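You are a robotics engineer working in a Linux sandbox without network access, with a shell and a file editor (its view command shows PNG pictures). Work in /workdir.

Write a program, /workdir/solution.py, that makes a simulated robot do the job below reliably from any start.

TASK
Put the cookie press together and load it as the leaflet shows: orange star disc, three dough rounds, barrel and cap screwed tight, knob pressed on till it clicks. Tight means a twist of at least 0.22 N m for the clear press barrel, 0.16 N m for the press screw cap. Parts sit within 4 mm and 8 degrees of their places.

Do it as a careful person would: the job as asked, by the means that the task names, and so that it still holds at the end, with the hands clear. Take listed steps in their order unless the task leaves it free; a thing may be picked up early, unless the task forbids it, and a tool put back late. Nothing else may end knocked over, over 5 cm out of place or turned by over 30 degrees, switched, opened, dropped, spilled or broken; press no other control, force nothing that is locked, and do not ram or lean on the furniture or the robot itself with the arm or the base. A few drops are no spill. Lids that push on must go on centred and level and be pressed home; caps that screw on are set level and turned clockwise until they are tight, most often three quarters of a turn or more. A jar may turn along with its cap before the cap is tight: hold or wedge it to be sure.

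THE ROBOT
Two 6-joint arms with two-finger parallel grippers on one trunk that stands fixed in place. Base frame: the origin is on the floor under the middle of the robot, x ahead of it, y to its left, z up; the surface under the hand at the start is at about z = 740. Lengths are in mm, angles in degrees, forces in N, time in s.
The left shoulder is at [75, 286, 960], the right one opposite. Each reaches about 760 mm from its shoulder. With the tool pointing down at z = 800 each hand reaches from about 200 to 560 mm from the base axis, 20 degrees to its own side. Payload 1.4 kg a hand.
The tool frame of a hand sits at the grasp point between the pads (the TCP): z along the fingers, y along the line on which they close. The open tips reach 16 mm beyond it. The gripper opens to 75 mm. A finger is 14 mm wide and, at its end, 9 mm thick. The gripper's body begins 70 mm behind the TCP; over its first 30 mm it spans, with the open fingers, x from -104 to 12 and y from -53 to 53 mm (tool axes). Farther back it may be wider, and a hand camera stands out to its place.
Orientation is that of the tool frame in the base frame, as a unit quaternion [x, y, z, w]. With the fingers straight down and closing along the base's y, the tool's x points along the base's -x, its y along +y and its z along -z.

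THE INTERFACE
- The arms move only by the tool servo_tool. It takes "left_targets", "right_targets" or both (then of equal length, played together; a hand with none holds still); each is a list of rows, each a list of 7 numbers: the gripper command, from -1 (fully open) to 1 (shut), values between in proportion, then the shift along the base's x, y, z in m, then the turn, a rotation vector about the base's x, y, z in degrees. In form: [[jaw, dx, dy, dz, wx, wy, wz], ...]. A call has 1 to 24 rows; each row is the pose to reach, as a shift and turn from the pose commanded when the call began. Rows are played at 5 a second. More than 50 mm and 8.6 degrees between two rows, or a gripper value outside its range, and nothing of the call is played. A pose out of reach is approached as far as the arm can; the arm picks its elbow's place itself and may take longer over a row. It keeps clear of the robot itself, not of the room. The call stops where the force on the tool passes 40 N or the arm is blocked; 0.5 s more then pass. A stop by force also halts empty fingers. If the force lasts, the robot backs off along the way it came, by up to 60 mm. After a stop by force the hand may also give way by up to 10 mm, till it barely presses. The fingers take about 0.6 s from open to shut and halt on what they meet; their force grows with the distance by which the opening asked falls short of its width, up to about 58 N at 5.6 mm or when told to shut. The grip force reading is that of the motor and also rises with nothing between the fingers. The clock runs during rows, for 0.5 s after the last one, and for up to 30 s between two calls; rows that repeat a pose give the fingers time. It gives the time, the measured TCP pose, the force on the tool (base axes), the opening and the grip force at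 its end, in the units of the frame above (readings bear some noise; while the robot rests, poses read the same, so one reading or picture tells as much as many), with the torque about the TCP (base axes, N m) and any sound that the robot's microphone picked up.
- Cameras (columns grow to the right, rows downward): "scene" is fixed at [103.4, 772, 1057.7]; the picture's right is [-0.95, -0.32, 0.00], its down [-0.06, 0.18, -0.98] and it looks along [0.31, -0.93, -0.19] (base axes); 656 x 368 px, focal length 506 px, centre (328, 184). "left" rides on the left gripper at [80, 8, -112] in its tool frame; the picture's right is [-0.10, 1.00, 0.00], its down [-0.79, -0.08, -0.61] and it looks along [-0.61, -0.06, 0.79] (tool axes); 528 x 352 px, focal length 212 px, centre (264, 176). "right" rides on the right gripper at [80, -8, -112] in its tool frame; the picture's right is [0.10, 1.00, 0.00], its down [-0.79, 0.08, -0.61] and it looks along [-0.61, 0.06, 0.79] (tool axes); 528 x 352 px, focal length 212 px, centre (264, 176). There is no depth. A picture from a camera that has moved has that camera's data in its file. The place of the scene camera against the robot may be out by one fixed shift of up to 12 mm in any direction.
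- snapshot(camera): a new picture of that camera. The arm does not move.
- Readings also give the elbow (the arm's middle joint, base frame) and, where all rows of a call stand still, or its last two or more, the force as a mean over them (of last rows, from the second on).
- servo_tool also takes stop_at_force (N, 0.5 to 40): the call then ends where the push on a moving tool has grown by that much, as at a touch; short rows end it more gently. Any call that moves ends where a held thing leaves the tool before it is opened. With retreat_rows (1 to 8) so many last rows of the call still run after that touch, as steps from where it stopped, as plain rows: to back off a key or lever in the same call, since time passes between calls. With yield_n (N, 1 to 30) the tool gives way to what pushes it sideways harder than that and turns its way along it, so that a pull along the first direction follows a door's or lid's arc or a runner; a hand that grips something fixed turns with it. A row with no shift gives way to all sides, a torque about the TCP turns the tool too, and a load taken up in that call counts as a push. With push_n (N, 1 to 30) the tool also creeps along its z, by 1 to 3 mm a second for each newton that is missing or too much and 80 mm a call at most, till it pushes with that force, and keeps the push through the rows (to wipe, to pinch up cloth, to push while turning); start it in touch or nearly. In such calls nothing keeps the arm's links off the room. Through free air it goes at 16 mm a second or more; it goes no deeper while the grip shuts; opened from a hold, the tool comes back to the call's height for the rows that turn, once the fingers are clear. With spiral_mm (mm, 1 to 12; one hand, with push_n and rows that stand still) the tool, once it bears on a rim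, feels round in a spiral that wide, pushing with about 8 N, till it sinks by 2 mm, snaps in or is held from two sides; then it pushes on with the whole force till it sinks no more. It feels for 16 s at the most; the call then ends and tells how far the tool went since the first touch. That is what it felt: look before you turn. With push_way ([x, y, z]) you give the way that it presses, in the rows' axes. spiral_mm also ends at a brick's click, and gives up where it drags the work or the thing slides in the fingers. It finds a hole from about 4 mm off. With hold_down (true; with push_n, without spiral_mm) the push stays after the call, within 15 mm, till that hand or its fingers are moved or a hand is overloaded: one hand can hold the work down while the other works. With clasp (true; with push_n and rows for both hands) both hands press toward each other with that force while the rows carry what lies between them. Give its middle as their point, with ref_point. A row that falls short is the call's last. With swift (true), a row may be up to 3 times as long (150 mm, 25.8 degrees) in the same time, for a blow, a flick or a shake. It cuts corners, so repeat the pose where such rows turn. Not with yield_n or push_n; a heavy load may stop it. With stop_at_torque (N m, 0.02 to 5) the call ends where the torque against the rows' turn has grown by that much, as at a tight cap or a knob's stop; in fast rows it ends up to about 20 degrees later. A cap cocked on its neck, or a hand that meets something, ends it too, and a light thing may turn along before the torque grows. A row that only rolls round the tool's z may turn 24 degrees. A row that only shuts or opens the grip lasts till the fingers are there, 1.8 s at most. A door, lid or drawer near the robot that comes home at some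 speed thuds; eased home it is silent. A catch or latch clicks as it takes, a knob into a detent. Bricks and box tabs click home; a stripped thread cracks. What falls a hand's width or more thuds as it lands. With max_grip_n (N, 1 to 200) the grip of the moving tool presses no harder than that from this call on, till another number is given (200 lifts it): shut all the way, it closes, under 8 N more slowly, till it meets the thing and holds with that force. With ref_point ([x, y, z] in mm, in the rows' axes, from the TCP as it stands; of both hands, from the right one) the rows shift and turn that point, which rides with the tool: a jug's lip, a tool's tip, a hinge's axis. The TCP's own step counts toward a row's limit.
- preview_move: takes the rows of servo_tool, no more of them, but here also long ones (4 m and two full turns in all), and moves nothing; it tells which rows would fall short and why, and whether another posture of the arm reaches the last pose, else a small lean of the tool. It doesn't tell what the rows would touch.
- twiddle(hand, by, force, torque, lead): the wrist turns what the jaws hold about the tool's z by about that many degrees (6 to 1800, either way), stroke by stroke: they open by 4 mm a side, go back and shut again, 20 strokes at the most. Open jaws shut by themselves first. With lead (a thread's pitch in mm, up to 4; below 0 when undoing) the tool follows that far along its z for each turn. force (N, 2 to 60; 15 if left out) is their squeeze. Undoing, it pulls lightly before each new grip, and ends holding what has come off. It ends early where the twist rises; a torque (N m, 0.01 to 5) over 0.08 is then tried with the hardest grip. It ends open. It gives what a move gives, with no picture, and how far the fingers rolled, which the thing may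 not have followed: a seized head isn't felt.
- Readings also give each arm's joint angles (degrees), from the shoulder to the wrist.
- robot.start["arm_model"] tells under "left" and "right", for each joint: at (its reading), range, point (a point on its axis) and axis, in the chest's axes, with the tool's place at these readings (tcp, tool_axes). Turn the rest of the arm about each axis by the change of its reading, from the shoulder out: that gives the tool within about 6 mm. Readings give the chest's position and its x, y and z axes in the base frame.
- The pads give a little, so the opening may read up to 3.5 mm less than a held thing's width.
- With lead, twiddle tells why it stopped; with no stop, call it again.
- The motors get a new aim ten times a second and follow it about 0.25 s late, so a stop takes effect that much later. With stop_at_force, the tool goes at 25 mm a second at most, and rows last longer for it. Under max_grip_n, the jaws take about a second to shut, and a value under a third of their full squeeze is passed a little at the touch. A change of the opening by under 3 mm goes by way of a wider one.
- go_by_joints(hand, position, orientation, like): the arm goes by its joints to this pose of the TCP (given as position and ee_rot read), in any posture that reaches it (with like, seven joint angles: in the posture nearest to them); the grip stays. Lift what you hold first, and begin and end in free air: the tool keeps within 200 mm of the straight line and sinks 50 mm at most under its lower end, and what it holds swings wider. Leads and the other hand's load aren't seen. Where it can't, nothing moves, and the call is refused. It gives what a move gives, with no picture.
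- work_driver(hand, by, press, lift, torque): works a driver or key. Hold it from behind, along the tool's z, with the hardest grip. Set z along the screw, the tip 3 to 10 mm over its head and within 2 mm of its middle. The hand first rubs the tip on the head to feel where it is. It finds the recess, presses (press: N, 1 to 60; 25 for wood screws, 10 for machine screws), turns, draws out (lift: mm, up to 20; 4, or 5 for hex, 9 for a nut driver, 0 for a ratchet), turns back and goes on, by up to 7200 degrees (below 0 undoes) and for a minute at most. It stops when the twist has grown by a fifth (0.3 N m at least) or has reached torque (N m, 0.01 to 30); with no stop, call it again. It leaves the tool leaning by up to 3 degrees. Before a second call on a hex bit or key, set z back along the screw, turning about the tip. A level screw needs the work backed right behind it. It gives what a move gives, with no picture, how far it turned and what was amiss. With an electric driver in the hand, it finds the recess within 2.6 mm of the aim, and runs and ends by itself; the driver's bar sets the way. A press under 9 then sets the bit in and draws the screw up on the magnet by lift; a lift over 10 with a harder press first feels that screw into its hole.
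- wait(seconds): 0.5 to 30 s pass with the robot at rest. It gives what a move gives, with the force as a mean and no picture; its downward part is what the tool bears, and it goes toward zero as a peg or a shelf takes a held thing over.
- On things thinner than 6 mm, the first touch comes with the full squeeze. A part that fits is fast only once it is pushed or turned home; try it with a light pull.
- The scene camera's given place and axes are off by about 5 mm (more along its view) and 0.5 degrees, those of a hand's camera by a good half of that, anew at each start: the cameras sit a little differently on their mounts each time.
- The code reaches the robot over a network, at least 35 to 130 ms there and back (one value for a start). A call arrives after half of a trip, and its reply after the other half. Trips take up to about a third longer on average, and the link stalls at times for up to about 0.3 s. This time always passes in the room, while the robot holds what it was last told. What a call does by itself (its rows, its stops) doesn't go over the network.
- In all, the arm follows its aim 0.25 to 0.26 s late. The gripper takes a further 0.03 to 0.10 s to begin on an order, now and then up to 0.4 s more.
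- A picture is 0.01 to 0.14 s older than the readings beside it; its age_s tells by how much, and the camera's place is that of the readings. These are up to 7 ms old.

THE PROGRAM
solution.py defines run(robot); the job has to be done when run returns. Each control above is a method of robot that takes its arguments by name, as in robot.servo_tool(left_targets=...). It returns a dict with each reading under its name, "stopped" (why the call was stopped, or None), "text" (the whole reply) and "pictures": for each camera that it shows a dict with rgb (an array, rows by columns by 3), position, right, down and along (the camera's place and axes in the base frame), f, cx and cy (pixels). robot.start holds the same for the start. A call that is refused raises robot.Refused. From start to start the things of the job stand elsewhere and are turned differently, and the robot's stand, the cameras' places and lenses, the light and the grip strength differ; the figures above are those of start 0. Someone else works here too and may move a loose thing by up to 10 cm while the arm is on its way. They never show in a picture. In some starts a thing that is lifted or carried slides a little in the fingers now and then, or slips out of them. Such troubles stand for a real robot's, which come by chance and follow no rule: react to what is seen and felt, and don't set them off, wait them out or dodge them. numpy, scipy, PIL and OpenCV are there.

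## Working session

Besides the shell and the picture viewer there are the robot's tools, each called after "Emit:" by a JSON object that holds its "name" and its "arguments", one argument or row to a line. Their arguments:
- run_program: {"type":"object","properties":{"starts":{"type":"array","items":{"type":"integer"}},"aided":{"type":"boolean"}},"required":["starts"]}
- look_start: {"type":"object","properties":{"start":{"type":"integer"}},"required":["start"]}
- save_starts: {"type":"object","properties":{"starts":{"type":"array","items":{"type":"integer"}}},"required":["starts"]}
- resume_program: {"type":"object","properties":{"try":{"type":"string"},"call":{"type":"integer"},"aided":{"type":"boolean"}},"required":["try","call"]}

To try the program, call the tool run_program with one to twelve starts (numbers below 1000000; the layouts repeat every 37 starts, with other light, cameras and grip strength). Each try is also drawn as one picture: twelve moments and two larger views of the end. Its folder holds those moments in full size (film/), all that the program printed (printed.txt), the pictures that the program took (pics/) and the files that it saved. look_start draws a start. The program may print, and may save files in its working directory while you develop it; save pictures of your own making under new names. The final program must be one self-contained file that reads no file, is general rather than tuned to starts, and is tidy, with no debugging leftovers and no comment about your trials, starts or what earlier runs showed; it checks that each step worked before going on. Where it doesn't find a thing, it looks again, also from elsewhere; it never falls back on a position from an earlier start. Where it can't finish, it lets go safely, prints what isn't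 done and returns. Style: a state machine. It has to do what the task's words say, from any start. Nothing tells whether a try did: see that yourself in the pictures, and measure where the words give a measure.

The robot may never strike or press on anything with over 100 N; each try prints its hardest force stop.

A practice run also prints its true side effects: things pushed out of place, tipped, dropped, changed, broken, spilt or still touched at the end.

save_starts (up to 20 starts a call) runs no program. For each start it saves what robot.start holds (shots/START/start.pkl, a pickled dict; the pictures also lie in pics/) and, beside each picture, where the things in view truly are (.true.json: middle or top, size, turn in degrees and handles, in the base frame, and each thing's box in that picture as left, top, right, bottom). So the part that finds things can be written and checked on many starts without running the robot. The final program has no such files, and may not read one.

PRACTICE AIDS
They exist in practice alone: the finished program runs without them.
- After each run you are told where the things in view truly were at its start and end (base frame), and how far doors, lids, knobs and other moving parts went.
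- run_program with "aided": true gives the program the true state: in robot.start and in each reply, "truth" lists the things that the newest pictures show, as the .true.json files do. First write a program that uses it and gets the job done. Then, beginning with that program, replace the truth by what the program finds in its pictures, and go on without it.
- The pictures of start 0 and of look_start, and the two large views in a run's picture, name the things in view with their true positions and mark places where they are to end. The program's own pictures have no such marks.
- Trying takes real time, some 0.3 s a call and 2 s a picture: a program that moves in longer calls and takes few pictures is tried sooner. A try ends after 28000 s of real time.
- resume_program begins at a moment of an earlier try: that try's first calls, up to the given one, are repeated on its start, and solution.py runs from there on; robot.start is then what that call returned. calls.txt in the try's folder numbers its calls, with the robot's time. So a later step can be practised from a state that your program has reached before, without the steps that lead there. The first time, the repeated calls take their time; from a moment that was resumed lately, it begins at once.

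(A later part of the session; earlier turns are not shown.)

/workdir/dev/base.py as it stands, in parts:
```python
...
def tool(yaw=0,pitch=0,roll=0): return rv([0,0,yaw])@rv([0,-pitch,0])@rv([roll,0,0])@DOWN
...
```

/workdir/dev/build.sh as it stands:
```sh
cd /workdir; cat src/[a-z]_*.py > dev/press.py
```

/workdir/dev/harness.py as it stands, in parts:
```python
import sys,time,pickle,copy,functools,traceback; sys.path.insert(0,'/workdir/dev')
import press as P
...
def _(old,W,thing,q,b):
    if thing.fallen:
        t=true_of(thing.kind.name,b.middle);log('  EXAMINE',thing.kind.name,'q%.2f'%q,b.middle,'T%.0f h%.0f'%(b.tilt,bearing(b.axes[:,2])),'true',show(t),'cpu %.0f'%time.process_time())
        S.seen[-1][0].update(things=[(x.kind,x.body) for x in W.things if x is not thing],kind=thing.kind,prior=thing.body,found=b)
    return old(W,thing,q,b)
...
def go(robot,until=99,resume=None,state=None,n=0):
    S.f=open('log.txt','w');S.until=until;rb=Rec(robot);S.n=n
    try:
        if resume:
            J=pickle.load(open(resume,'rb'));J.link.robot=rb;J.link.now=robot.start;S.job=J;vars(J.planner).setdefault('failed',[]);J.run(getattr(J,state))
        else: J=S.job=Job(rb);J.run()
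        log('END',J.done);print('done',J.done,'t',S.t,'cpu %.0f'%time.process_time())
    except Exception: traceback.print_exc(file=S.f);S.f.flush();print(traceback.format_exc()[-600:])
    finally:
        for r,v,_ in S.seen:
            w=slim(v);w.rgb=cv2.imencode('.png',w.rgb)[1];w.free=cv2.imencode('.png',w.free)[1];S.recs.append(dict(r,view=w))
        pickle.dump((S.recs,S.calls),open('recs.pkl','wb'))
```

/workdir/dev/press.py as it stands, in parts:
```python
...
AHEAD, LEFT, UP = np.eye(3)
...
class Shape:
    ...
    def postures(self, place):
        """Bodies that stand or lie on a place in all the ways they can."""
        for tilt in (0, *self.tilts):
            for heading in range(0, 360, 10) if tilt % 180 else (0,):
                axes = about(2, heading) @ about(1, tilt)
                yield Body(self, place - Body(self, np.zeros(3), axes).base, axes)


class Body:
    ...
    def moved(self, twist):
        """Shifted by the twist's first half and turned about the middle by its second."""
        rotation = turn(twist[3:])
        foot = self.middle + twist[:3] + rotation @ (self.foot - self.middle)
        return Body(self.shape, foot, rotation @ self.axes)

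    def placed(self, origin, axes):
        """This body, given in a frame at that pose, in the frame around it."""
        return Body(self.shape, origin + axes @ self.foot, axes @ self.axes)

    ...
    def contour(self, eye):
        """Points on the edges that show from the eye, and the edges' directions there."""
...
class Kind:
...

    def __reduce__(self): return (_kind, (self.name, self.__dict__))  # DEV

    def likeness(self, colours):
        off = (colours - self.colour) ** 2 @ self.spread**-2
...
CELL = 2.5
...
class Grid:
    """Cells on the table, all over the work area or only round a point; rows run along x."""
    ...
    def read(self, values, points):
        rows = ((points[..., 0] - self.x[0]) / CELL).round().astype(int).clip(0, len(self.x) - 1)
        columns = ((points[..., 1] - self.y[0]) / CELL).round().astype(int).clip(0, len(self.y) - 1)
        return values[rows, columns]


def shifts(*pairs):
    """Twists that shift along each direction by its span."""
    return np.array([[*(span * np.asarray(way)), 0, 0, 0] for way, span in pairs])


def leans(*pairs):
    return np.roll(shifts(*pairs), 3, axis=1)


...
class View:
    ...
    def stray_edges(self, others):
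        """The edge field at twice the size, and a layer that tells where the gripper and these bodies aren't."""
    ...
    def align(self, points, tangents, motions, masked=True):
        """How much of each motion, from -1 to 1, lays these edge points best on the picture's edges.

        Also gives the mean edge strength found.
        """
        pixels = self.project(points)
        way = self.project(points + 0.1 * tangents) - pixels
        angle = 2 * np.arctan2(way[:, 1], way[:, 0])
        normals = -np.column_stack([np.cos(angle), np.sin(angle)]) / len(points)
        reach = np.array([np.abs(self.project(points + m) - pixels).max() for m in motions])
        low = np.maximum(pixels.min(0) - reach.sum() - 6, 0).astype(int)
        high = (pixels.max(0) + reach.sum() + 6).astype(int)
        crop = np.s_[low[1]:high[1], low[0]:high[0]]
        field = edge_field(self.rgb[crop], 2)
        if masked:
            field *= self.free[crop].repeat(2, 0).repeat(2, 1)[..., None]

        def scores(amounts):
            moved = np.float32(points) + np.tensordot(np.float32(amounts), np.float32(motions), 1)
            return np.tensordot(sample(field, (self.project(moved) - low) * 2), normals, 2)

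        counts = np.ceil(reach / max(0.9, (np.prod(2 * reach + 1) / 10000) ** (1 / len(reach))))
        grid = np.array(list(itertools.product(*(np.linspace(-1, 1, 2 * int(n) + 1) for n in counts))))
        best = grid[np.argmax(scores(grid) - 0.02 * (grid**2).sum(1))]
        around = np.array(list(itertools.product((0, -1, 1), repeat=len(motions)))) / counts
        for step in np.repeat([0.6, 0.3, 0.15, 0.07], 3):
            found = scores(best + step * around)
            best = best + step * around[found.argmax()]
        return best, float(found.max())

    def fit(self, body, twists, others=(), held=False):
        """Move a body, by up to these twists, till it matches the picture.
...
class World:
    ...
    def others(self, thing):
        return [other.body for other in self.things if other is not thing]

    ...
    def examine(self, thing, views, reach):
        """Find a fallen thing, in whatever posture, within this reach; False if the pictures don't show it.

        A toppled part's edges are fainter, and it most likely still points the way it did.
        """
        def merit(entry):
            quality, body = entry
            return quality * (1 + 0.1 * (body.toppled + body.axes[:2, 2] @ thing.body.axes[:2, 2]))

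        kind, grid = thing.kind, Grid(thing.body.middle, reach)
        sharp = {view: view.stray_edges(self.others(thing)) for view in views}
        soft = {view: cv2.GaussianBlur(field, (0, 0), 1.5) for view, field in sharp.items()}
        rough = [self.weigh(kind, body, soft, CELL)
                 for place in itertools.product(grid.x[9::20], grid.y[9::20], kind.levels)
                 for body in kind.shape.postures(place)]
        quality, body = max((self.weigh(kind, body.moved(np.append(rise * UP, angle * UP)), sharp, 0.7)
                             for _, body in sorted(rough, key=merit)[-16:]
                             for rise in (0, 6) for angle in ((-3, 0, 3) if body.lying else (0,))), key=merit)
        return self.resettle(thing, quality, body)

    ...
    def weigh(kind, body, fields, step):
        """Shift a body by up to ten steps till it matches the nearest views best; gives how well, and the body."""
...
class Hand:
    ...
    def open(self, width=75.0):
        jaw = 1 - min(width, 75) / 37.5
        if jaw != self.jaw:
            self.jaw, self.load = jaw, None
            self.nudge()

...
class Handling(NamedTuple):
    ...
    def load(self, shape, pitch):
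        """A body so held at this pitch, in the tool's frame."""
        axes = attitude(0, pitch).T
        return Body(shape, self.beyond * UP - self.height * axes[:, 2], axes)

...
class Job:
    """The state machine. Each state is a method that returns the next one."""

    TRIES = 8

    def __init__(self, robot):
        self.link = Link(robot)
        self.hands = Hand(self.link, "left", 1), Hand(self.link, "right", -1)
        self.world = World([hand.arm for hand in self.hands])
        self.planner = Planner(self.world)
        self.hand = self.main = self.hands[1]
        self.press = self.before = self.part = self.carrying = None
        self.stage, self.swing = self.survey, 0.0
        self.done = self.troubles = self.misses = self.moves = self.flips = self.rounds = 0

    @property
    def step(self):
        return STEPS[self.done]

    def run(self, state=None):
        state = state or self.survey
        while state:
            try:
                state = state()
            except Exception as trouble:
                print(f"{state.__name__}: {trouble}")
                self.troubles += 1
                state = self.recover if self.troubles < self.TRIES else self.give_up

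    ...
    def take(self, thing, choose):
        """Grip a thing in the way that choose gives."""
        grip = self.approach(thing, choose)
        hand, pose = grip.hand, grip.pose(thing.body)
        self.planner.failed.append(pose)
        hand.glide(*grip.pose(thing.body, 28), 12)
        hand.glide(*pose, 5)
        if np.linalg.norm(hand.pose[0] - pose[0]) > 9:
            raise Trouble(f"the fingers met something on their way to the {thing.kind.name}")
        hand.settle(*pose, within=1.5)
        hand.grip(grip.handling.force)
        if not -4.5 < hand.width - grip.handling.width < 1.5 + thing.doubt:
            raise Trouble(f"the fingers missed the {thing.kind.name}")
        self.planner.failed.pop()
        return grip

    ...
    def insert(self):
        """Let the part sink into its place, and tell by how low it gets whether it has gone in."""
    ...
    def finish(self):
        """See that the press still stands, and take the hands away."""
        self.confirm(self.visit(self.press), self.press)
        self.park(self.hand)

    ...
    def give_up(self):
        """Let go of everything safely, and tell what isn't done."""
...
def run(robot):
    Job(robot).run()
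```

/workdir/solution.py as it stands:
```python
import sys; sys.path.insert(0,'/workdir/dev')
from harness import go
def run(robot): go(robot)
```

```bash
cd /workdir; sed -n 341,700p src/g_job.py
```

```text
        self.stage = self.fetch
        return self.stage

    def fetch(self):
        """Pick up the next part."""
        parts = [thing for thing in self.world.things if thing.kind is self.step.kind]
        self.part = min(parts, key=lambda thing: apart(thing.body.foot, self.press.body.foot))
        self.before, self.misses = self.press.kind, 0
        if self.part.doubt > 1 or self.press_grip() is None:
            return self.relocate
        self.lift(self.part, self.take(self.part, self.press_grip))
        return self.line_up

    def relocate(self):
        """Move a part that stands unevenly or far out to a place where it can be gripped well."""
        part, handling = self.part, HANDLING[self.part.kind]
        if self.moves > 4:
            raise Trouble(f"there is no good place for the {part.kind.name}")
        if self.best_grip(part, handling) is None and part.body.shape.height > 20:
            handling = handling.stretched()
        if self.best_grip(part, handling) is None:
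            return self.make_room
        self.lift(part, self.take(part, lambda: self.best_grip(part, handling)))
        self.set_down()
        self.moves += 1
        return self.stage

    def make_room(self):
        """Get at a part that can't be gripped, by moving a tall neighbour or else by sliding it."""
        for thing in self.world.things:
            if thing.kind in (BARREL, PLUNGER) and 0 < apart(thing.body.foot, self.part.body.foot) < 130:
                if self.best_grip(thing, HANDLING[thing.kind]):
                    self.part = thing
                    return self.relocate
        if self.part.body.shape.height > 25:
            raise Trouble(f"there is no way to take the {self.part.kind.name}")
        return self.draw_near

    def draw_near(self):
        """Press the fingertips on a flat part that is too far out to grip, and slide it closer."""
        part = self.part
        grip = self.approach(part, lambda: self.planner.rake(part, self.hands))
        hand = grip.hand
        hand.glide(*grip.pose(part.body), 8)
        hand.sink(10)
        back = hand.facing(part.body.foot)[:, 0]
        hand.servo([(distance * back, np.zeros(3)) for distance in range(3, 67, 3)])
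        hand.withdraw(HOVER)
        if self.confirm(hand.look(), part):
            raise Trouble(f"the {part.kind.name} didn't come closer")
        return self.stage

    def line_up(self):
        """Hold the part just over the press, centred on it by the camera."""
        hand, step, press = self.hand, self.step, self.press
        heights = step.release, step.mouth + step.gap
        if self.planner.delivery(hand, self.leaned(), press.body.foot, heights, press)[1] is None:
            heights = step.release, step.mouth + 16
        if not self.hold_over(press, self.leaned(), heights):
            self.misses += 1
            if self.misses > 4:
                raise Trouble("the press doesn't stay put")
            return self.line_up
        pose = self.over_press(step.mouth + 6, -2 if step.lean else 0)
        hand.glide(*pose, 5)
        hand.settle(*pose)
        return self.insert

    def insert(self):
        """Let the part sink into its place, and tell by how low it gets whether it has gone in."""
        hand, step = self.hand, self.step
        self.world.unpin(self.press)
        self.link.heard = ""
        hand.sink(max(4, hand.carried.foot[2] - TABLE - step.release))
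        height = hand.carried.foot[2] - TABLE
        if self.press_home(hand) if step.kind is KNOB else height < step.release + 4 or self.has_caught(hand):
            self.stage = self.inspect
            if step.lean:
                return self.tuck
            self.let_go(hand, 9 if step.kind is KNOB else 5)
            return self.stage
        if abs(height - step.mouth) < 6:
            hand.deepen(height - step.mouth)
        hand.glide(*self.over_press(step.mouth + 14), 6)
        self.misses += 1
        if self.misses > 2:
            raise Trouble(f"the {step.kind.name} doesn't go in")
        return self.line_up

    def tuck(self):
        """Draw the ring along by the disc's dipped edge, which centres the two, and let the disc fall in."""
        hand = self.hand
        height = hand.carried.foot[2] - TABLE + 2.5
        hand.ease_off()
        hand.glide(*self.over_press(height, 7), 1.5)
        self.shift_press(hand.carried.middle)
        self.let_go(hand, 0, 7)
        return self.inspect

    def press_home(self, hand):
        """Press the knob harder, once it is over the stem; True if it has clicked."""
        for force in (14, 24):
            if "snap" not in self.link.heard and hand.carried.foot[2] - TABLE < self.step.mouth - 1:
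                hand.sink(5, force)
        return "snap" in self.link.heard

    def has_caught(self, hand):
        """Whether a screw part is on its thread after all, in which case the press rises with it."""
        if not self.step.twist:
            return False
        tcp, axes = hand.pose
        for _ in range(2):
            hand.glide(tcp + 32 * UP, axes, 6)
        body, quality = self.world.match(hand.inspect_load(), self.press.kind, self.press.body, 7)
        if quality > World.SURE and apart(body.foot, self.press.body.foot) < 5:
            return False
        hand.sink(32)
        return abs(hand.carried.foot[2] - TABLE - self.step.release) < 4

    def inspect(self):
        """See that the part is at its place, and look for it on the table if it isn't."""
        step, press = self.step, self.press
        height = step.release if step.twist else step.seat
        self.restack(height)
        view = self.visit(press)
        self.world.learn(view)
        self.world.measure(view, press)
        body = Body(step.kind.shape, press.body.foot + height * UP)
        if step.kind in (DISC, COCOA, VANILLA):
            there = view.filling(body, press.body.foot + step.mouth * UP) is step.kind
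        else:
            twists = np.vstack([level_shifts(2), shifts((UP, 3))])
            there = view.fit(body, twists, [Body(self.before.shape, press.body.foot)])[1] > 0.3
        if there:
            self.stage = self.run_down if step.twist else self.feel_disc if step.kind is DISC else self.advance
            return self.stage
        self.restack()
        if self.confirm(view, press):
            self.part.body = Body(step.kind.shape, press.body.foot)
            self.retrieve(self.part)
            self.world.things.append(self.part)
            self.stage = self.fetch
        self.restack(height if self.stage == self.inspect else None)
        raise Trouble(f"the {step.kind.name} isn't at its place")

    def feel_disc(self):
        """Feel with two spread fingertips, turned one way and then across, whether the disc lies flat."""
        hand, top = self.use(self.main), self.step.seat + DISC.shape.height + TIP
        foot, obstacles = self.press.body.foot, self.planner.obstacles(self.press)
        ways = {swing: [(foot + (top + gap) * UP, hand.facing(foot, swing)) for gap in (30, 16, 0)]
                for swing in Planner.SWINGS}
        costs = {swing: self.planner.strain(hand, poses, 18, obstacles, 12) for swing, poses in ways.items()}
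        hand.open(18)
        flat = True
        for wanted in (-45, 45):
            swing = min(ways, key=lambda other: costs[other] + abs(other - wanted) / 4)
            if costs[swing] == math.inf:
                raise Trouble("the fingers can't get at the disc")
            above, near, _ = ways[swing]
            self.travel(hand, *above)
            hand.glide(*near, 8)
            hand.sink(16)
            flat = flat and hand.pose[0][2] - TABLE < top + 4
            hand.glide(*above, 8)
        hand.withdraw(25)
        self.stage = self.advance if flat else self.free_disc
        if not flat:
            raise Trouble("the disc doesn't lie flat")
        return self.stage

    def free_disc(self):
        """Lower the ring over the knob, whose top lifts the jammed disc and lets it settle flat."""
        def choose():
            return self.best_grip(ring, HANDLING[RING], knob.body.foot, (13, 115), choosy=self.moves < 2)

        ring, site = self.press, self.press.body.foot
        knob = self.part = next(thing for thing in self.world.things if thing.kind is KNOB)
        if knob.doubt > 1 or choose() is None:
            return self.relocate
        self.lift(ring, self.take(ring, choose))
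        hand = self.hand
        if self.hold_over(knob, hand.load, (13, 115)):
            pose = upright(hand, hand.load, knob.body.foot + 34 * UP, self.swing)
            hand.glide(*pose, 5)
            hand.settle(*pose)
            hand.glide(pose[0] - 21 * UP, pose[1], 3)
            hand.glide(pose[0] + 20 * UP, pose[1], 3)
            self.stage = self.feel_disc
        self.set_down(site)
        return self.stage

    def run_down(self):
        """Screw the part most of the way down while the press stands on the table."""
        for _ in range(2):
            hand = self.take(self.press, self.screwing_grip).hand
            for _ in range(2):
                hand.screw(WIND, 14, push_n=8, push_way=list(-UP))
            self.shift_press(hand.pose[0])
            self.let_go(hand, 9)
        self.restack(self.step.seat + 1)
        self.stage = self.tighten
        return self.stage

    def tighten(self):
        """Lift the press, hold its ring with the other hand and turn the part till it is tight."""
        hand, holder = self.main, self.other(self.main)
        self.lift(self.press, self.take(self.press, self.screwing_grip))
        site = self.press.body.foot
        place, pitch = self.planner.meeting(hand, holder)
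        self.travel(hand, *upright(hand, hand.load, place, WIND))
        hand.inspect_load()
        self.hold_ring(holder, hand.carried, pitch)
        tight = self.twist(hand)
        self.free_ring(holder)
        if tight:
            self.restack(self.step.seat)
            self.stage = self.advance
        self.set_down(site)
        if not tight:
            raise Trouble(f"the {self.step.kind.name} isn't tight yet")
        return self.stage

    def hold_ring(self, holder, press, pitch):
        ring = press.foot + 12 * UP
        axes = holder.facing(ring, 0, pitch)
        holder.open()
        self.world.things.append(Thing(self.press.kind, press))
        try:
            self.travel(holder, ring - 90 * axes[:, 2], axes)
        finally:
            self.world.things.pop()
        holder.glide(ring - 50 * axes[:, 2], axes)
        holder.glide(ring - 4 * axes[:, 2], axes, 5)
        holder.settle(ring - 4 * axes[:, 2], axes, within=1.5)
        holder.grip(200)
        if not -4.5 < holder.width - HANDLING[RING].width < 1.5:
            raise Trouble("the fingers missed the ring")

    def free_ring(self, holder):
        holder.open()
        tcp, axes = holder.pose
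        holder.glide(tcp - 86 * axes[:, 2], axes)
        self.park(holder)

    def twist(self, hand):
        """Turn clockwise as far as the wrist goes; True once the torque is well past the step's."""
        def left():
            return WIND + hand.side * hand.q[5]

        friction = 0.0
        while left() > 5:
            angle = min(66.0, left())
            if not hand.screw(angle, int(angle / 3), stop_at_torque=0.15):
                break
            friction = np.clip(hand.reading("torque")[2], 0.05, 0.2)
        while left() > -4:
            hand.screw(2.5, rest=1)
            if hand.reading("torque")[2] > self.step.twist + 0.25 + max(friction, 0.05):
                return True
        return False

    def advance(self):
        self.done, self.troubles, self.moves = self.done + 1, 0, 0
        self.planner.failed.clear()
        self.stage = self.fetch if self.done < len(STEPS) else self.finish
        return self.stage

    def finish(self):
        """See that the press still stands, and take the hands away."""
        self.confirm(self.visit(self.press), self.press)
        self.park(self.hand)

    def recover(self):
        """Free the hands, stand on the table what they hold, find what they lost and try again."""
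        hand, holder = self.hand, self.other(self.hand)
        if apart(holder.pose[0], hand.pose[0]) < 150:
            self.free_ring(holder)
        if hand.load is not None:
            self.set_down()
        else:
            hand.open(hand.width + 26)
            hand.withdraw(HOVER)
        if self.carrying:
            thing, self.carrying = self.carrying, None
            if thing is not self.press and apart(hand.lost.foot, self.press.body.foot) < 15:
                self.stage = self.inspect
                return self.stage
            self.stand(thing, hand.lost.middle)
            thing.fallen = True
        for thing in self.world.things:
            if thing.fallen:
                self.retrieve(thing)
        if self.press:
            self.confirm(self.visit(self.press), self.press)
        return self.set_upright

    def set_upright(self):
        """Turn a toppled part up by a quarter turn of the hand, till all of them stand."""
        thing = next((thing for thing in self.world.things if thing.fallen), None)
        if thing is None:
            return self.stage
        self.flips += 1
        if self.flips > 12:
            raise Trouble(f"the {thing.kind.name} keeps falling over")
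        self.lift(thing, self.take(thing, lambda: self.righting(thing, thing.body)[1]))
        self.set_down()
        return self.set_upright

    def give_up(self):
        """Let go of everything safely, and tell what isn't done."""
            self.recover()
            if self.hand.load is not None:
                self.hand.sink(self.hand.carried.foot[2] - TABLE)
                self.let_go(self.hand)
            self.park(self.hand)
        print("not done:", ", ".join(step.kind.name for step in STEPS[self.done:]) or "the last look at the press")


def run(robot):
    Job(robot).run()
```

```bash
cd /workdir; cat dev/sum2.sh; cat dev/brief.sh; ls dev; cat > tmp/mem.py <<'E'
import sys,pickle,resource,time,tracemalloc; sys.path.insert(0,'/workdir/dev')
from harness import *
recs,calls=pickle.load(open('/workdir/runs/061_start100/recs.pkl','rb'))
L=[r for r in recs if r['tag']=='look' and r['view'].load is not None]
print('base rss MB',resource.getrusage(0).ru_maxrss/1e3)
for r in L[-6:]:
    v=r['view'];v.rgb=cv2.imdecode(v.rgb,1);v.free=cv2.imdecode(v.free,0)
    x,y,z=v.tool.T;b=v.load.placed(v.tcp,v.tool)
    tracemalloc.start();t=time.process_time()
    o=v.fit(b,np.vstack([shifts((x,5),(y,1.5),(z,5)),leans((y,6))]),held=True)
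    print(r['n'],r['state'],len(b.contour(v.eye)[0]),'peak MB %.0f'%(tracemalloc.get_traced_memory()[1]/1e6),'cpu %.2f'%(time.process_time()-t),o[0].foot,o[1]);tracemalloc.stop()
print('rss MB',resource.getrusage(0).ru_maxrss/1e3)
E
python3 tmp/mem.py
```

```text
# sh dev/sum2.sh run : troubles only
for d in /workdir/runs/${1}*; do echo "== $(basename $d): $(tail -1 $d/log.txt) | retries: $(grep "SUNK" $d/log.txt | awk '{d=$(NF-2)-$NF; if (d>4||d<-4) printf "%s:%s %.1f ", $1, substr($4,1,3), d}') | err: $(grep "ERR" $d/log.txt | sed 's/ t[0-9]* .*ERR//' | awk '{if ($5>2.4||$5<-2.4||$7>2.4||$7<-2.4) printf "%s:%s(%s,%s,%s)p%s ", $1,$2,$5,$7,$9,$11}')"
grep "TROUBLE\|TRACE.*True\|Error\|left the tool\|crack\|thud" $d/log.txt | sed -e 's/  */ /g' | cut -c1-${W:-130} | head -${N:-6}
done
# sh dev/brief.sh run from to : compact log lines between call numbers
awk -v a=$2 -v b=$3 '$1>=a && $1<=b' /workdir/runs/$1/log.txt | grep -v settle | sed -e 's/  */ /g' -e "s/'stop_at_force'/sf/;s/'stop_at_torque'/st/;s/'max_grip_n'/g/;s/'push_n'/p/;s/ {}//;s/measure //;s/stopped in row/stop/" | cut -c1-${4:-175}
__pycache__
ba0.py
bare.py
base.py
brief.sh
build.sh
cal0.py
col0.py
depth.py
drops.py
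ed.py
falls.py
fing0.py
fing1.py
fit0.py
fit1.py
fit2.py
flips.py
harness.py
hullprobe.py
kin.py
kin0.py
lag.py
mont.py
press.py
prof.py
replay.py
rz.py
seq.py
show.py
stub.py
sum.sh
sum2.sh
tcover.py
tdough.py
tdough2.py
tfall.py
tfall2.py
tfall3.py
tfall4.py
tfall5.py
tfall6.py
tfall7.py
tfill.py
tinsp.py
tload.py
tplan.py
tplan2.py
tright.py
truecam.py
truths.py
tsurvey.py
tvisit.py
xarm.py
base rss MB 109.148
309 line_up 142 peak MB 157 cpu 2.46 [360.4  20.5 938.9] 0.5580121803640105
353 tighten 574 peak MB 745 cpu 8.74 [352.1  18.  740.6] 0.34737569352479725
357 tighten 588 peak MB 901 cpu 6.73 [401.8 157.1 863.8] 0.3575119212149729
382 tighten 580 peak MB 752 cpu 2.75 [352.3  18.3 776.2] 0.35564968896154237
396 fetch 109 peak MB 110 cpu 0.47 [445.7 215.5 739.3] 0.4707560527752712
400 line_up 109 peak MB 110 cpu 0.53 [354.9  17.5 942.4] 0.5556003377449295
rss MB 1048.056
```

```bash
cd /workdir; grep -v "^[0-9]* t[0-9]*    \. \|settle" runs/061_start109/log.txt | cut -c1-190 | awk '/TROUBLE/{c=14} c>0{print; c--}' | head -70; echo ======; grep -n "TROUBLE" runs/061_start12[38]/log.txt
```

```text
258 t467 TROUBLE the right hand lost its load
258 t467 RECOVER cocoa round
268 t491   EXAMINE cocoa round q0.10 [423.6 -24.9 759.5] T90 h170 true [425, -34, 755] y-114 T11 z738 cpu 94
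297 t539   EXAMINE cocoa round q0.38 [418.7 -36.1 752. ] T0 h0 true [425, -34, 755] y-114 T11 z738 cpu 206
304 t582   EXAMINE cocoa round q0.40 [418.  -37.1 752. ] T0 h0 true [425, -34, 755] y-114 T11 z738 cpu 219
307 t603   measure press True q0.38 [338.1  94.3 740. ] moved [0.  0.2 0. ] true [345, 97, 752] y26 T0 z740 
307 t603 SET_UPRIGHT cocoa round
307 t603 FETCH cocoa round
307 t603 RELOCATE cocoa round
311 t614   measure cocoa round True q0.53 [416.8 -36.9 741.1] moved [-1.6  2.6  0. ] true [425, -34, 755] y-114 T11 z738 
318 t626 TROUBLE the right hand lost its load
318 t626 RECOVER cocoa round
327 t637   EXAMINE cocoa round q0.05 [340.   60.4 758. ] T0 h0 true [344, 96, 765] y131 T0 z753 cpu 226
354 t680   EXAMINE cocoa round q0.53 [ 372.6 -227.2  752. ] T0 h0 true [381, -224, 752] y-12 T0 z740 cpu 317
361 t721   EXAMINE cocoa round q0.57 [ 371.6 -227.5  752. ] T0 h0 true [381, -224, 752] y-12 T0 z740 cpu 347
364 t758   measure press True q0.37 [337.4  94.  740. ] moved [-0.6 -0.2  0. ] true [345, 97, 752] y26 T0 z740 
364 t758 SET_UPRIGHT cocoa round
364 t758 FETCH cocoa round
364 t758 RELOCATE cocoa round
368 t768   measure cocoa round True q0.72 [ 371.4 -227.9  740. ] moved [-0.1 -0.   0. ] true [381, -224, 752] y-12 T0 z740 
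379 t787   SUNK cocoa round to -0.3 want 0
383 t791   measure cocoa round True q0.73 [257.5  10.9 740. ] moved [0.4 0.1 0. ] true [264, 14, 752] y78 T0 z740 
383 t791 FETCH cocoa round
388 t804   measure cocoa round True q0.69 [256.7  10.7 740. ] moved [-0.1 -0.3  0. ] true [264, 14, 752] y78 T0 z740 
======
runs/061_start123/log.txt:36:102 t183 TROUBLE the fingers met something on their way to the barrel
runs/061_start128/log.txt:23:75 t149 TROUBLE the disc doesn't lie flat
runs/061_start128/log.txt:97:193 t360 TROUBLE the left hand lost its load
```

```bash
cd /workdir; sh dev/brief.sh 061_start123 90 128; echo; echo =====; sh dev/brief.sh 061_start128 165 260 150
```

```text
93 t169 . l {p: 5.0} tcp [343.6 49.4 770.4] yaw4 F [-0.3 -0.1 0.6] Tz 0.01 w 17.7 
94 t171 . l {p: 5.0} tcp [343.4 48.1 767.4] yaw4 F [-0.6 1.1 4.5] Tz -0.03 w 17.7 
95 t172 . l {p: 5.0} tcp [343.2 48. 767.1] yaw4 F [-3.4 2.9 5.2] Tz -0.08 w 17.7 
97 t175 FETCH barrel
100 t180 barrel True q0.43 [542.9 193.7 739.9] moved [1.1 0.1 0. ] true [552, 186, 787] y65 T0 z740 
102 t183 TROUBLE the fingers met something on their way to the barrel
102 t183 RECOVER barrel
106 t191 press True q0.48 [343.7 49.9 740. ] moved [0. 0. 0.] true [352, 45, 752] y-11 T0 z740 
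106 t191 SET_UPRIGHT barrel
106 t191 FETCH barrel
109 t196 barrel True q0.46 [542.4 195.4 740. ] moved [0.2 0.8 0. ] true [552, 186, 787] y65 T0 z740 
116 t206 . l {g: 200} tcp [543.8 195.1 832. ] yaw-118 F [ 1.6 -0.5 1.4] Tz -0.02 w 47.0 
119 t209 LINE_UP barrel
121 t212 press True q0.42 [344. 50.5 740. ] moved [0.4 0.4 0. ] true [352, 45, 752] y-11 T0 z740 ERR bar l out 0.9 side 0.3 z 0.0 pitch -0 T0
126 t225 INSERT barrel
127 t226 . l {p: 5.0} foot [344.1 50.2 762.5] yaw-41 F [-0.1 0.5 0.4] Tz -0.01 w 46.1 
128 t227 . l {p: 5.0} foot [344.1 50.1 757.3] yaw-41 F [ 0.9 -1.5 3. ] Tz 0.01 w 46.1 

=====
171 t319 press True q0.39 [258.6 -82. 740. ] moved [0.7 0.1 0. ] true [270, -82, 752] y47 T0 z740 
175 t326 . l {g: 200} tcp [258.4 -82.2 842.5] yaw47 F [ 0.2 -0.2 0.1] Tz -0.03 w 46.9 
176 t329 . l {p: 8} tcp [255.9 -82.6 840.1] yaw-62 F [-2. 1.9 9.3] Tz 0.08 w 46.9 
177 t333 . l {p: 8} tcp [255.5 -82.8 839.9] yaw-172 F [-0.8 -0.7 10.2] Tz 0.06 w 46.9 
180 t336 TIGHTEN barrel
181 t337 . l tcp [257.6 -80.2 870.5] yaw-173 F [-0.1 0.1 -0.3] Tz 0.03 w 72.9 
182 t342 . l tcp [222.3 -44.3 917.8] yaw-31 F [-0.2 0.3 0.4] Tz -0.02 w 72.9 
183 t346 . l tcp [253.4 -83.7 895.6] yaw47 F [0. 0.5 0.6] Tz 0.01 w 72.9 
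184 t346 press True q0.45 [256.9 -85.6 740. ] moved [ 0.5 -0.1 0. ] true [268, -86, 752] y25 T0 z740 
185 t348 . l tcp [259.5 -84.2 868.5] yaw47 F [-2.1 2.4 -1.5] Tz 0.06 w 72.9 
186 t350 . l tcp [259.3 -87.5 845.3] yaw47 F [ 0.2 1. -0.2] Tz 0.0 w 72.9 
187 t351 . l tcp [255.8 -82.8 838.6] yaw47 F [ 1. -0.9 -0.2] Tz 0.0 w 72.9 
188 t352 . l tcp [257. -86. 844.2] yaw47 F [ 0.5 -0.3 0.7] Tz 0.0 w 72.9 
189 t354 . l {g: 200} tcp [256.7 -86.1 845.4] yaw47 F [ 0.1 0.6 -0.8] Tz 0.02 w 47.0 
191 t356 . l foot [253.2 -83.4 744.6] yaw47 F [-0.7 0.1 -1.3] Tz -0.02 w 47.0 
192 t357 . l foot [257.3 -86.8 788.5] yaw47 F [-0.2 0.4 -2.3] Tz 0.06 w 47.0 
193 t360 . l foot [314.4 71.7 850.4] yaw67 F [-1.5 1.1 -0.8] Tz -0.01 w 0.0 stop 8 (left hand): the held thing left the tool; the commanded pose is no
193 t360 TROUBLE the left hand lost its load
193 t360 RECOVER barrel
203 t376 EXAMINE press q0.37 [293.7 -5.2 794.5] T0 h0 true [307, -7, 752] y27 T0 z740 cpu 98
209 t414 EXAMINE press q0.42 [294.1 -5.5 794.5] T0 h0 true [307, -7, 752] y27 T0 z740 cpu 137
211 t446 press True q0.47 [292.7 -5.7 740. ] moved [-0.7 -0. 0. ] true [307, -7, 752] y27 T0 z740 
211 t446 SET_UPRIGHT barrel
211 t446 TIGHTEN barrel
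212 t448 . l tcp [296.1 -5.3 896.8] yaw-52 F [-0.7 0.5 0.2] Tz -0.01 w 71.8 
213 t452 . l tcp [291.1 -7.9 890.8] yaw57 F [-0.1 -1.1 -0.3] Tz -0.02 w 71.8 
214 t452 press True q0.48 [295.1 -5.6 739.7] moved [1.4 0.1 0. ] true [307, -7, 752] y27 T0 z740 
215 t454 . l tcp [295.6 -5.5 874.3] yaw57 F [-0.1 0. 0.3] Tz 0.0 w 71.8 
216 t456 . l tcp [296.8 -5.1 842.6] yaw57 F [-2.9 3.1 0.3] Tz -0.01 w 71.8 
217 t458 . l tcp [295.7 -4.9 842.1] yaw57 F [ 0.6 -0.3 -0.2] Tz 0.01 w 71.8 
218 t459 . l {g: 200} tcp [294.5 -4.1 842.5] yaw57 F [ 0.2 -0.4 0.6] Tz 0.01 w 46.5 
220 t461 . l foot [291. -4.2 743.9] yaw57 F [ 1.5 -0.4 -1.6] Tz -0.03 w 46.5 
221 t462 . l foot [294.8 -7.9 790. ] yaw57 F [-0.4 0.6 -2.1] Tz 0.02 w 46.5 
222 t465 . l foot [281.9 198.1 864.5] yaw85 F [-0.2 -0.7 -0.9] Tz 0.02 w 46.5 
224 t476 . r tcp [302.7 87.7 900.1] yaw58 F [ 0.8 -1. -3. ] Tz -0.01 w 74.5 
225 t478 . r tcp [242.8 116.1 881.7] yaw66 F [-0.2 0. 1.2] Tz -0.01 w 74.5 
226 t479 . r tcp [261. 152.8 882.6] yaw66 F [-1.1 -0.8 0.4] Tz 0.0 w 74.5 
227 t482 . r tcp [280.6 196. 876. ] yaw66 F [-0.9 -1.4 -0.1] Tz -0.02 w 74.5 
228 t484 . r tcp [280.1 194.2 874.6] yaw66 F [-0.6 -0.3 0.2] Tz -0.03 w 74.5 
229 t485 . r tcp [280.2 195.1 878.6] yaw66 F [-1.1 0.3 1.1] Tz -0.01 w 74.5 
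230 t487 . r tcp [280.7 194.3 877.2] yaw66 F [-0.2 0.1 1.1] Tz 0.0 w 74.5 
231 t488 . r {g: 200} tcp [280.6 194.4 877.3] yaw66 F [-0.8 0.3 0. ] Tz 0.03 w 55.8 
232 t494 . l {st: 0.15} foot [279.1 197.3 863.8] yaw20 F [-4.3 1. -2.5] Tz 0.09 w 46.5 
233 t499 . l {st: 0.15} foot [278. 198.1 863.5] yaw-46 F [-0.9 0.9 -2.9] Tz 0.11 w 46.5 
234 t501 . l {st: 0.15} foot [280. 198.4 863.4] yaw-62 F [-1.2 0.8 -0.5] Tz -0.04 w 46.5 stop 7 (left hand): the torque grew by the amount asked; the 
235 t502 . l foot [280. 197.6 863.6] yaw-63 F [-1.3 0.4 -4.8] Tz 0.13 w 46.5 
236 t503 . l foot [281.7 197. 862.9] yaw-65 F [ 3.9 -2.1 1.3] Tz 0.3 w 46.5 
237 t504 . l foot [281.8 196.8 862.9] yaw-67 F [ 0.8 0.2 -0.4] Tz 0.33 w 46.5 
238 t505 . l foot [282.5 196.2 862.9] yaw-69 F [ 1.9 -0.4 -0.4] Tz 0.44 w 46.5 
239 t506 . l foot [283.9 195.3 862.7] yaw-70 F [ 1.2 -0.2 -0.9] Tz 0.61 w 46.5 
240 t507 . r tcp [282.7 194. 879. ] yaw65 F [-0.9 0. 1.1] Tz -0.06 w 74.4 
241 t509 . r tcp [245.6 115.6 882.2] yaw66 F [-0.1 0.3 -1.3] Tz -0.04 w 74.4 
242 t514 . r tcp [ 303.5 -366.2 963.7] yaw-14 F [ 1.4 0.4 -0.4] Tz -0.03 w 74.4 
243 t516 . r tcp [ 231.9 -390.3 996.3] yaw-25 F [ 0.9 -0.3 -0.7] Tz 0.03 w 74.4 
244 t518 . l foot [293.6 -5.7 775.7] yaw-53 F [-0.9 1.5 -0.8] Tz -0.03 w 46.5 
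246 t528 . l foot [293.2 -4.8 750.9] yaw-52 F [ 0.3 -0.7 -1.4] Tz -0.02 w 46.5 
247 t530 . l {p: 5.0} foot [292.8 -5. 740. ] yaw-52 F [-0.2 0.2 -0.4] Tz -0.02 w 46.5 
248 t531 . l {p: 5.0} foot [293.3 -5.6 737.7] yaw-52 F [ 0.4 -0.5 2.3] Tz -0.04 w 46.5 
249 t532 . l {p: 5.0} foot [293.1 -5.7 737.5] yaw-52 F [ 0.6 -2.4 4.2] Tz -0.02 w 46.5 
249 t532 SUNK press to -2.5 want 0
250 t533 . l foot [292.9 -5.7 738. ] yaw-52 F [-0.4 0.7 0.9] Tz -0.03 w 46.5 
251 t534 . l tcp [295.3 -6.4 840.5] yaw-52 F [-0.6 0.2 0.1] Tz -0.02 w 72.5 
252 t536 . l tcp [295.6 -5.4 884.7] yaw-52 F [ 1.8 -3.4 -0.7] Tz 0.01 w 72.5 
253 t536 press True q0.47 [294.4 -4.9 740. ] moved [0. 0.9 0. ] true [308, -7, 752] y68 T0 z740 
253 t536 FETCH cocoa round
257 t546 cocoa round True q0.74 [369.7 -85.1 739.9] moved [-0.6 -0.5 0. ] true [383, -87, 752] y77 T0 z740 
```

```bash
cd /workdir; cat > tmp/c.py <<'E'
import sys,pickle; sys.path.insert(0,'/workdir/dev')
from harness import *
recs,calls=pickle.load(open(f'/workdir/runs/{sys.argv[1]}/recs.pkl','rb'))
for n,st,name,k,o in calls:
    if int(sys.argv[2])<=n<=int(sys.argv[3]) and name=='servo_tool':
        h='left' if 'left_targets' in k else 'right';T=np.array(k[h+'_targets'])
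        print(n,st,h[0],len(T),'cmd',T[-1,1:4]*1000,T[-1,4:],'pos',np.array(o[h+'_position']),'F',np.array(o[h+'_wrist_force']),'q',np.array(o[h+'_joint angles']),(o['stopped'] or '')[:100])
E
python3 tmp/c.py 061_start123 97 118; grep -c . runs/061_start127/log.txt; sh dev/brief.sh 061_start127 440 600 | tail -n 22
```

```text
97 feel_disc l 4 cmd [ 0.2  0.2 25.1] [-0. -0.  0.] pos [345.9  36.1 815.7] F [ 0.5  0.  -0.9] q [38.  38.1  0.  91.9 46.7 88.1 37. ] 
98 fetch l 1 cmd [0. 0. 0.] [0. 0. 0.] pos [346.8  35.8 817.6] F [ 0.3  0.6 -0.6] q [37.9 38.   0.  91.4 47.2 87.9 36.7] 
99 fetch l 14 cmd [201.8 145.8  65.8] [-2.   1.9 73.7] pos [548.9 180.2 886.9] F [-2.3  0.6 -0.1] q [ 8.4 55.1  0.  45.2 74.9 88.6 80.8] 
101 fetch l 4 cmd [  2.    1.3 -25.6] [-0.   0.7  0.1] pos [552.4 180.7 862.8] F [-5.5  0.   0.9] q [ 8.2 57.8  0.  45.7 72.7 88.3 80.7] 
102 fetch l 7 cmd [ -1.3   0.6 -29.5] [-0.  -0.1  0.1] pos [548.1 181.1 823.6] F [ 2.  -0.6 -0.1] q [ 8.2 58.3  0.  53.8 64.9 88.3 80.9] 
103 recover l 1 cmd [0. 0. 0.] [0. 0. 0.] pos [548.1 181.1 823.2] F [ 2.3 -0.1 -0.6] q [ 8.2 58.3  0.  53.8 64.8 88.3 80.9] 
104 recover l 7 cmd [ 0.1  0.4 50. ] [ 0. -0.  0.] pos [549.2 181.5 879.1] F [ 5.6 -0.3  0.4] q [ 8.1 56.6  0.  44.3 75.4 88.3 80.9] 
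105 recover l 22 cmd [-199.1 -150.   -68.5] [   4.4   -5.6 -118.8] pos [352.5  30.6 811.5] F [ 0.7 -0.2  0.4] q [42.4 41.1  0.  87.1 47.4 88.4 -3.6] 
107 fetch l 1 cmd [0. 0. 0.] [0. 0. 0.] pos [352.5  30.6 811.5] F [ 0.1  0.7 -0.3] q [42.4 41.1  0.  87.1 47.4 88.4 -3.6] 
108 fetch l 15 cmd [203.4 145.6  71.1] [  4.6  -5.6 -76. ] pos [553.6 177.  882.1] F [ 0.5  0.6 -0.2] q [  18.3   51.3    0.    53.2   71.2   88.4 -104.3] 
110 fetch l 3 cmd [  2.3  -0.1 -21.9] [0.  0.4 0.1] pos [555.7 177.4 861.9] F [-2.5  0.4 -0.4] q [  18.2   52.8    0.    54.9   68.3   88.4 -104.3] 
111 fetch l 7 cmd [  0.3  -0.7 -29.7] [ 0.  -0.   0.1] pos [558.1 176.7 833.1] F [ 0.4 -0.4  0.3] q [  18.1   54.6    0.    58.2   63.3   88.4 -104.4] 
112 fetch l 4 cmd [-2.1 -0.  -0.9] [ 0.  -0.   0.1] pos [554.6 178.2 827.8] F [ 0.6 -0.6  0.3] q [  18.1   54.6    0.    59.3   62.8   88.4 -103.9] 
113 fetch l 4 cmd [ 1.4 -1.5  4.4] [-0.2 -0.6 -0.4] pos [555.5 176.8 829.1] F [1.7 0.3 0.2] q [  18.2   54.1    0.    60.1   61.9   88.4 -104.4] 
114 fetch l 4 cmd [ 0.5 -0.1  3.1] [-0.  -0.   0.3] pos [556.4 176.9 834. ] F [ 1.   0.4 -0.7] q [  18.2   53.9    0.    59.3   62.7   88.4 -103.9] 
115 fetch l 4 cmd [-0.4 -0.2 -1.8] [ 0.   0.2 -0.2] pos [557.1 176.7 836.2] F [-1.2  0.7  0.2] q [  18.2   53.8    0.    59.    63.    88.4 -104.3] 
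116 fetch l 2 cmd [0. 0. 0.] [0. 0. 0.] pos [557.4 176.3 836.3] F [ 1.6 -0.5  1.4] q [  18.2   53.8    0.    59.    62.9   88.4 -104.3] 
118 fetch l 3 cmd [-0.1  0.1 11.9] [0.1 0.3 0.1] pos [556.  176.9 843.9] F [-0.5  0.1 -0.9] q [  18.2   54.1    0.    56.6   65.8   88.4 -104.3] 
314
469 t900 LINE_UP knob
471 t903 press True q0.42 [ 295.5 -116.8 740. ] moved [ 0.7 -0.2 0. ] true [287, -119, 752] y-117 T0 z740 ERR kno r out -2.4 side -0.3 z 2.3 pitch 20 T0
473 t908 INSERT knob
474 t909 . r {p: 5.0} foot [ 298.3 -115.2 916.9] yaw38 F [0.4 1. 4.8] Tz -0.01 w 33.8 
475 t910 . r {p: 5.0} foot [ 298.4 -115. 916.7] yaw38 F [0.3 0.7 5.7] Tz -0.03 w 33.8 
475 t910 SUNK knob to 176.7 want 165
476 t912 . r foot [ 291.8 -119.8 917.5] yaw38 F [0. 0. 0.] Tz 0.01 w 33.8 
476 t912 LINE_UP knob
478 t913 press True q0.43 [ 295.1 -116.5 740. ] moved [-0.3 0.3 0. ] true [287, -119, 752] y-117 T0 z740 ERR kno r out 0.6 side -0.9 z 1.0 pitch 20 T0
482 t920 INSERT knob
483 t921 . r {p: 5.0} foot [ 295.4 -117.6 909.6] yaw38 F [1.1 1. 0.3] Tz -0.01 w 33.8 
484 t922 . r {p: 5.0} foot [ 296.3 -116.4 905.3] yaw38 F [-0.1 -0.4 3.6] Tz -0.01 w 33.8 {'heard': 'snap'}
485 t924 . r {p: 5.0} foot [ 296.2 -116.3 905.1] yaw38 F [0.8 0.9 4.6] Tz -0.01 w 33.8 
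485 t924 SUNK knob to 165.1 want 165
486 t924 . r foot [ 294.8 -117.3 906.1] yaw38 F [-2.1 -0.8 -0.8] Tz -0.06 w 33.8 
487 t925 . r tcp [ 291.2 -120.7 937.5] yaw38 F [-0.3 -0.8 -0.3] Tz 0.02 w 60.0 
488 t927 . r tcp [ 284.5 -126.1 985.1] yaw38 F [ 0.2 -0.3 -0.1] Tz 0.02 w 60.0 
488 t927 INSPECT knob
491 t930 press True q0.39 [ 294.6 -116.4 740. ] moved [-0.3 0.1 0. ] true [287, -119, 752] y-117 T0 z740 
491 t930 FINISH 
493 t934 press True q0.45 [ 295.6 -117.5 740. ] moved [ 0.8 -0.4 0. ] true [287, -119, 752] y-117 T0 z740 
494 t937 END 8
```

```bash
cd /workdir; cat > tmp/e.py <<'E'
import sys; sys.path.insert(0,'dev'); from ed import *
sub(C,"""        best = grid[np.argmax(scores(grid) - 0.02 * (grid**2).sum(1))]
""","""        rough = np.concatenate([scores(batch) for batch in np.array_split(grid, 1 + len(grid) // 100)])
        best = grid[np.argmax(rough - 0.02 * (grid**2).sum(1))]
""")
E
python3 tmp/e.py; sh dev/build.sh; python3 tmp/mem.py
sed -i "s/'cpu %.0f'%time.process_time())\$/'cpu %.0f'%time.process_time(),'rss',resource.getrusage(0).ru_maxrss\/\/1000)/; s/^import sys,time,pickle/import resource,sys,time,pickle/" dev/harness.py; grep -n "rss" dev/harness.py | cut -c1-200
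```

```text
base rss MB 109.556
309 line_up 142 peak MB 6 cpu 0.52 [360.4  20.5 938.9] 0.5580121803640105
353 tighten 574 peak MB 15 cpu 1.64 [352.1  18.  740.6] 0.34737569352479725
357 tighten 588 peak MB 15 cpu 1.92 [401.8 157.1 863.8] 0.3575119212149729
382 tighten 580 peak MB 15 cpu 1.20 [352.3  18.3 776.2] 0.35564968896154237
396 fetch 109 peak MB 3 cpu 0.23 [445.7 215.5 739.3] 0.4707560527752712
400 line_up 109 peak MB 3 cpu 0.23 [354.9  17.5 942.4] 0.5556003377449295
rss MB 135.188
73:        t=true_of(thing.kind.name,b.middle);log('  EXAMINE',thing.kind.name,'q%.2f'%q,b.middle,'T%.0f h%.0f'%(b.tilt,bearing(b.axes[:,2])),'true',show(t),'cpu %.0f'%time.process_time(),'rss',resour
102:        log('END',J.done);print('done',J.done,'t',S.t,'cpu %.0f'%time.process_time(),'rss',resource.getrusage(0).ru_maxrss//1000)
```

```bash
cd /workdir; cat > tmp/e.py <<'E'
import sys; sys.path.insert(0,'dev'); from ed import *
sub(D,"""        kind, grid = thing.kind, Grid(thing.body.middle, reach)
        sharp = {view: view.stray_edges(self.others(thing)) for view in views}
        soft = {view: cv2.GaussianBlur(field, (0, 0), 1.5) for view, field in sharp.items()}
        rough = [self.weigh(kind, body, soft, CELL)
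                 for place in itertools.product(grid.x[9::20], grid.y[9::20], kind.levels)
                 for body in kind.shape.postures(place)]
        quality, body = max((self.weigh(kind, body.moved(np.append(rise * UP, angle * UP)), sharp, 0.7)
""","""        kind, grid, others = thing.kind, Grid(thing.body.middle, reach), self.others(thing)
        fields = {view: cv2.GaussianBlur(view.stray_edges(others), (0, 0), 1.5) for view in views}
        rough = [self.weigh(kind, body, fields, CELL)
                 for place in itertools.product(grid.x[9::20], grid.y[9::20], kind.levels)
                 for body in kind.shape.postures(place)]
        fields.update((view, view.stray_edges(others)) for view in views)
        quality, body = max((self.weigh(kind, body.moved(np.append(rise * UP, angle * UP)), fields, 0.7)
""")
sub(G,"""    def run(self, state=None):
        state = state or self.survey
""","""    def run(self):
        state = self.stage
""")
sub(G,'''f"the fingers met something on their way to the {thing.kind.name}"''','''f"the fingers didn't get to the {thing.kind.name}"''')
sub(G,'''    """The state machine. Each state is a method that returns the next one."""
''','''    """The state machine. Each state is a method that returns the next one.

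    survey, place_ring, and then for each step:
        fetch, line_up, insert, inspect, advance
    with tuck and feel_disc for the disc, and run_down and tighten for the screw parts; then finish.
    A state that raises Trouble leads to recover and set_upright, and from there back to the stage
    that was reached, or to give_up.
    """
''')
s=open('dev/harness.py').read()
s=s.replace("J.run(getattr(J,state))","st=J.stage;J.stage=lambda:(setattr(J,'stage',st),getattr(J,state))[1];J.run()")
open('dev/harness.py','w').write(s)
E
python3 tmp/e.py; sh dev/build.sh; grep -v "# DEV" dev/press.py > solution.py; python3 -c "
import ast,re
s=open('solution.py').read();t=ast.parse(s)
print(len(s.splitlines()),max(map(len,s.splitlines())))
names=[n.name for n in ast.walk(t) if isinstance(n,(ast.FunctionDef,ast.ClassDef))]+[x.id for n in t.body if isinstance(n,ast.Assign) for g in n.targets for x in ast.walk(g) if isinstance(x,ast.Name)]
print([n for n in set(names) if len(re.findall(r'\b'+n+r'\b',s))<2])
attrs={n.attr for n in ast.walk(t) if isinstance(n,ast.Attribute) and isinstance(n.ctx,ast.Store)}-{n.attr for n in ast.walk(t) if isinstance(n,ast.Attribute) and isinstance(n.ctx,ast.Load)}
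print(attrs)
import solution"; grep -n -B3 -A3 "^class Kind" solution.py; grep -n -A4 "self.levels = " solution.py; mkdir -p tmp/src062; cp src/* tmp/src062/; cp solution.py tmp/solution_062.py
```

```text
2073 120
[]
set()
267-        return points[shows], tangents[shows]
268-
269-
270:class Kind:
271-    """A sort of part and how it looks.
272-
273-    marks are the level circles by which it is first spotted. Its colour, taken on the circle
283:        self.levels = np.arange(TABLE, self.level + 1, 9)
284-
285-
286-    def likeness(self, colours):
287-        off = (colours - self.colour) ** 2 @ self.spread**-2
```

```bash
cd /workdir; cat > tmp/e.py <<'E'
import sys; sys.path.insert(0,'dev'); from ed import *
sub(B,"""9)

    def __reduce__""","""9)
    def __reduce__""")
E
python3 tmp/e.py; sh dev/build.sh; grep -v "# DEV" dev/press.py > solution.py; grep -n -A4 "self.levels = " solution.py; cp src/* tmp/src062/; cp solution.py tmp/solution_062.py; (while true; do free -m | awk '/Mem/{print $3}'; sleep 5; done > tmp/memlog.txt 2>&1 &) ; echo started
```

```text
283:        self.levels = np.arange(TABLE, self.level + 1, 9)
284-
285-    def likeness(self, colours):
286-        off = (colours - self.colour) ** 2 @ self.spread**-2
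287-        return 1 / (1 + (off / 6) ** 2)
started
```

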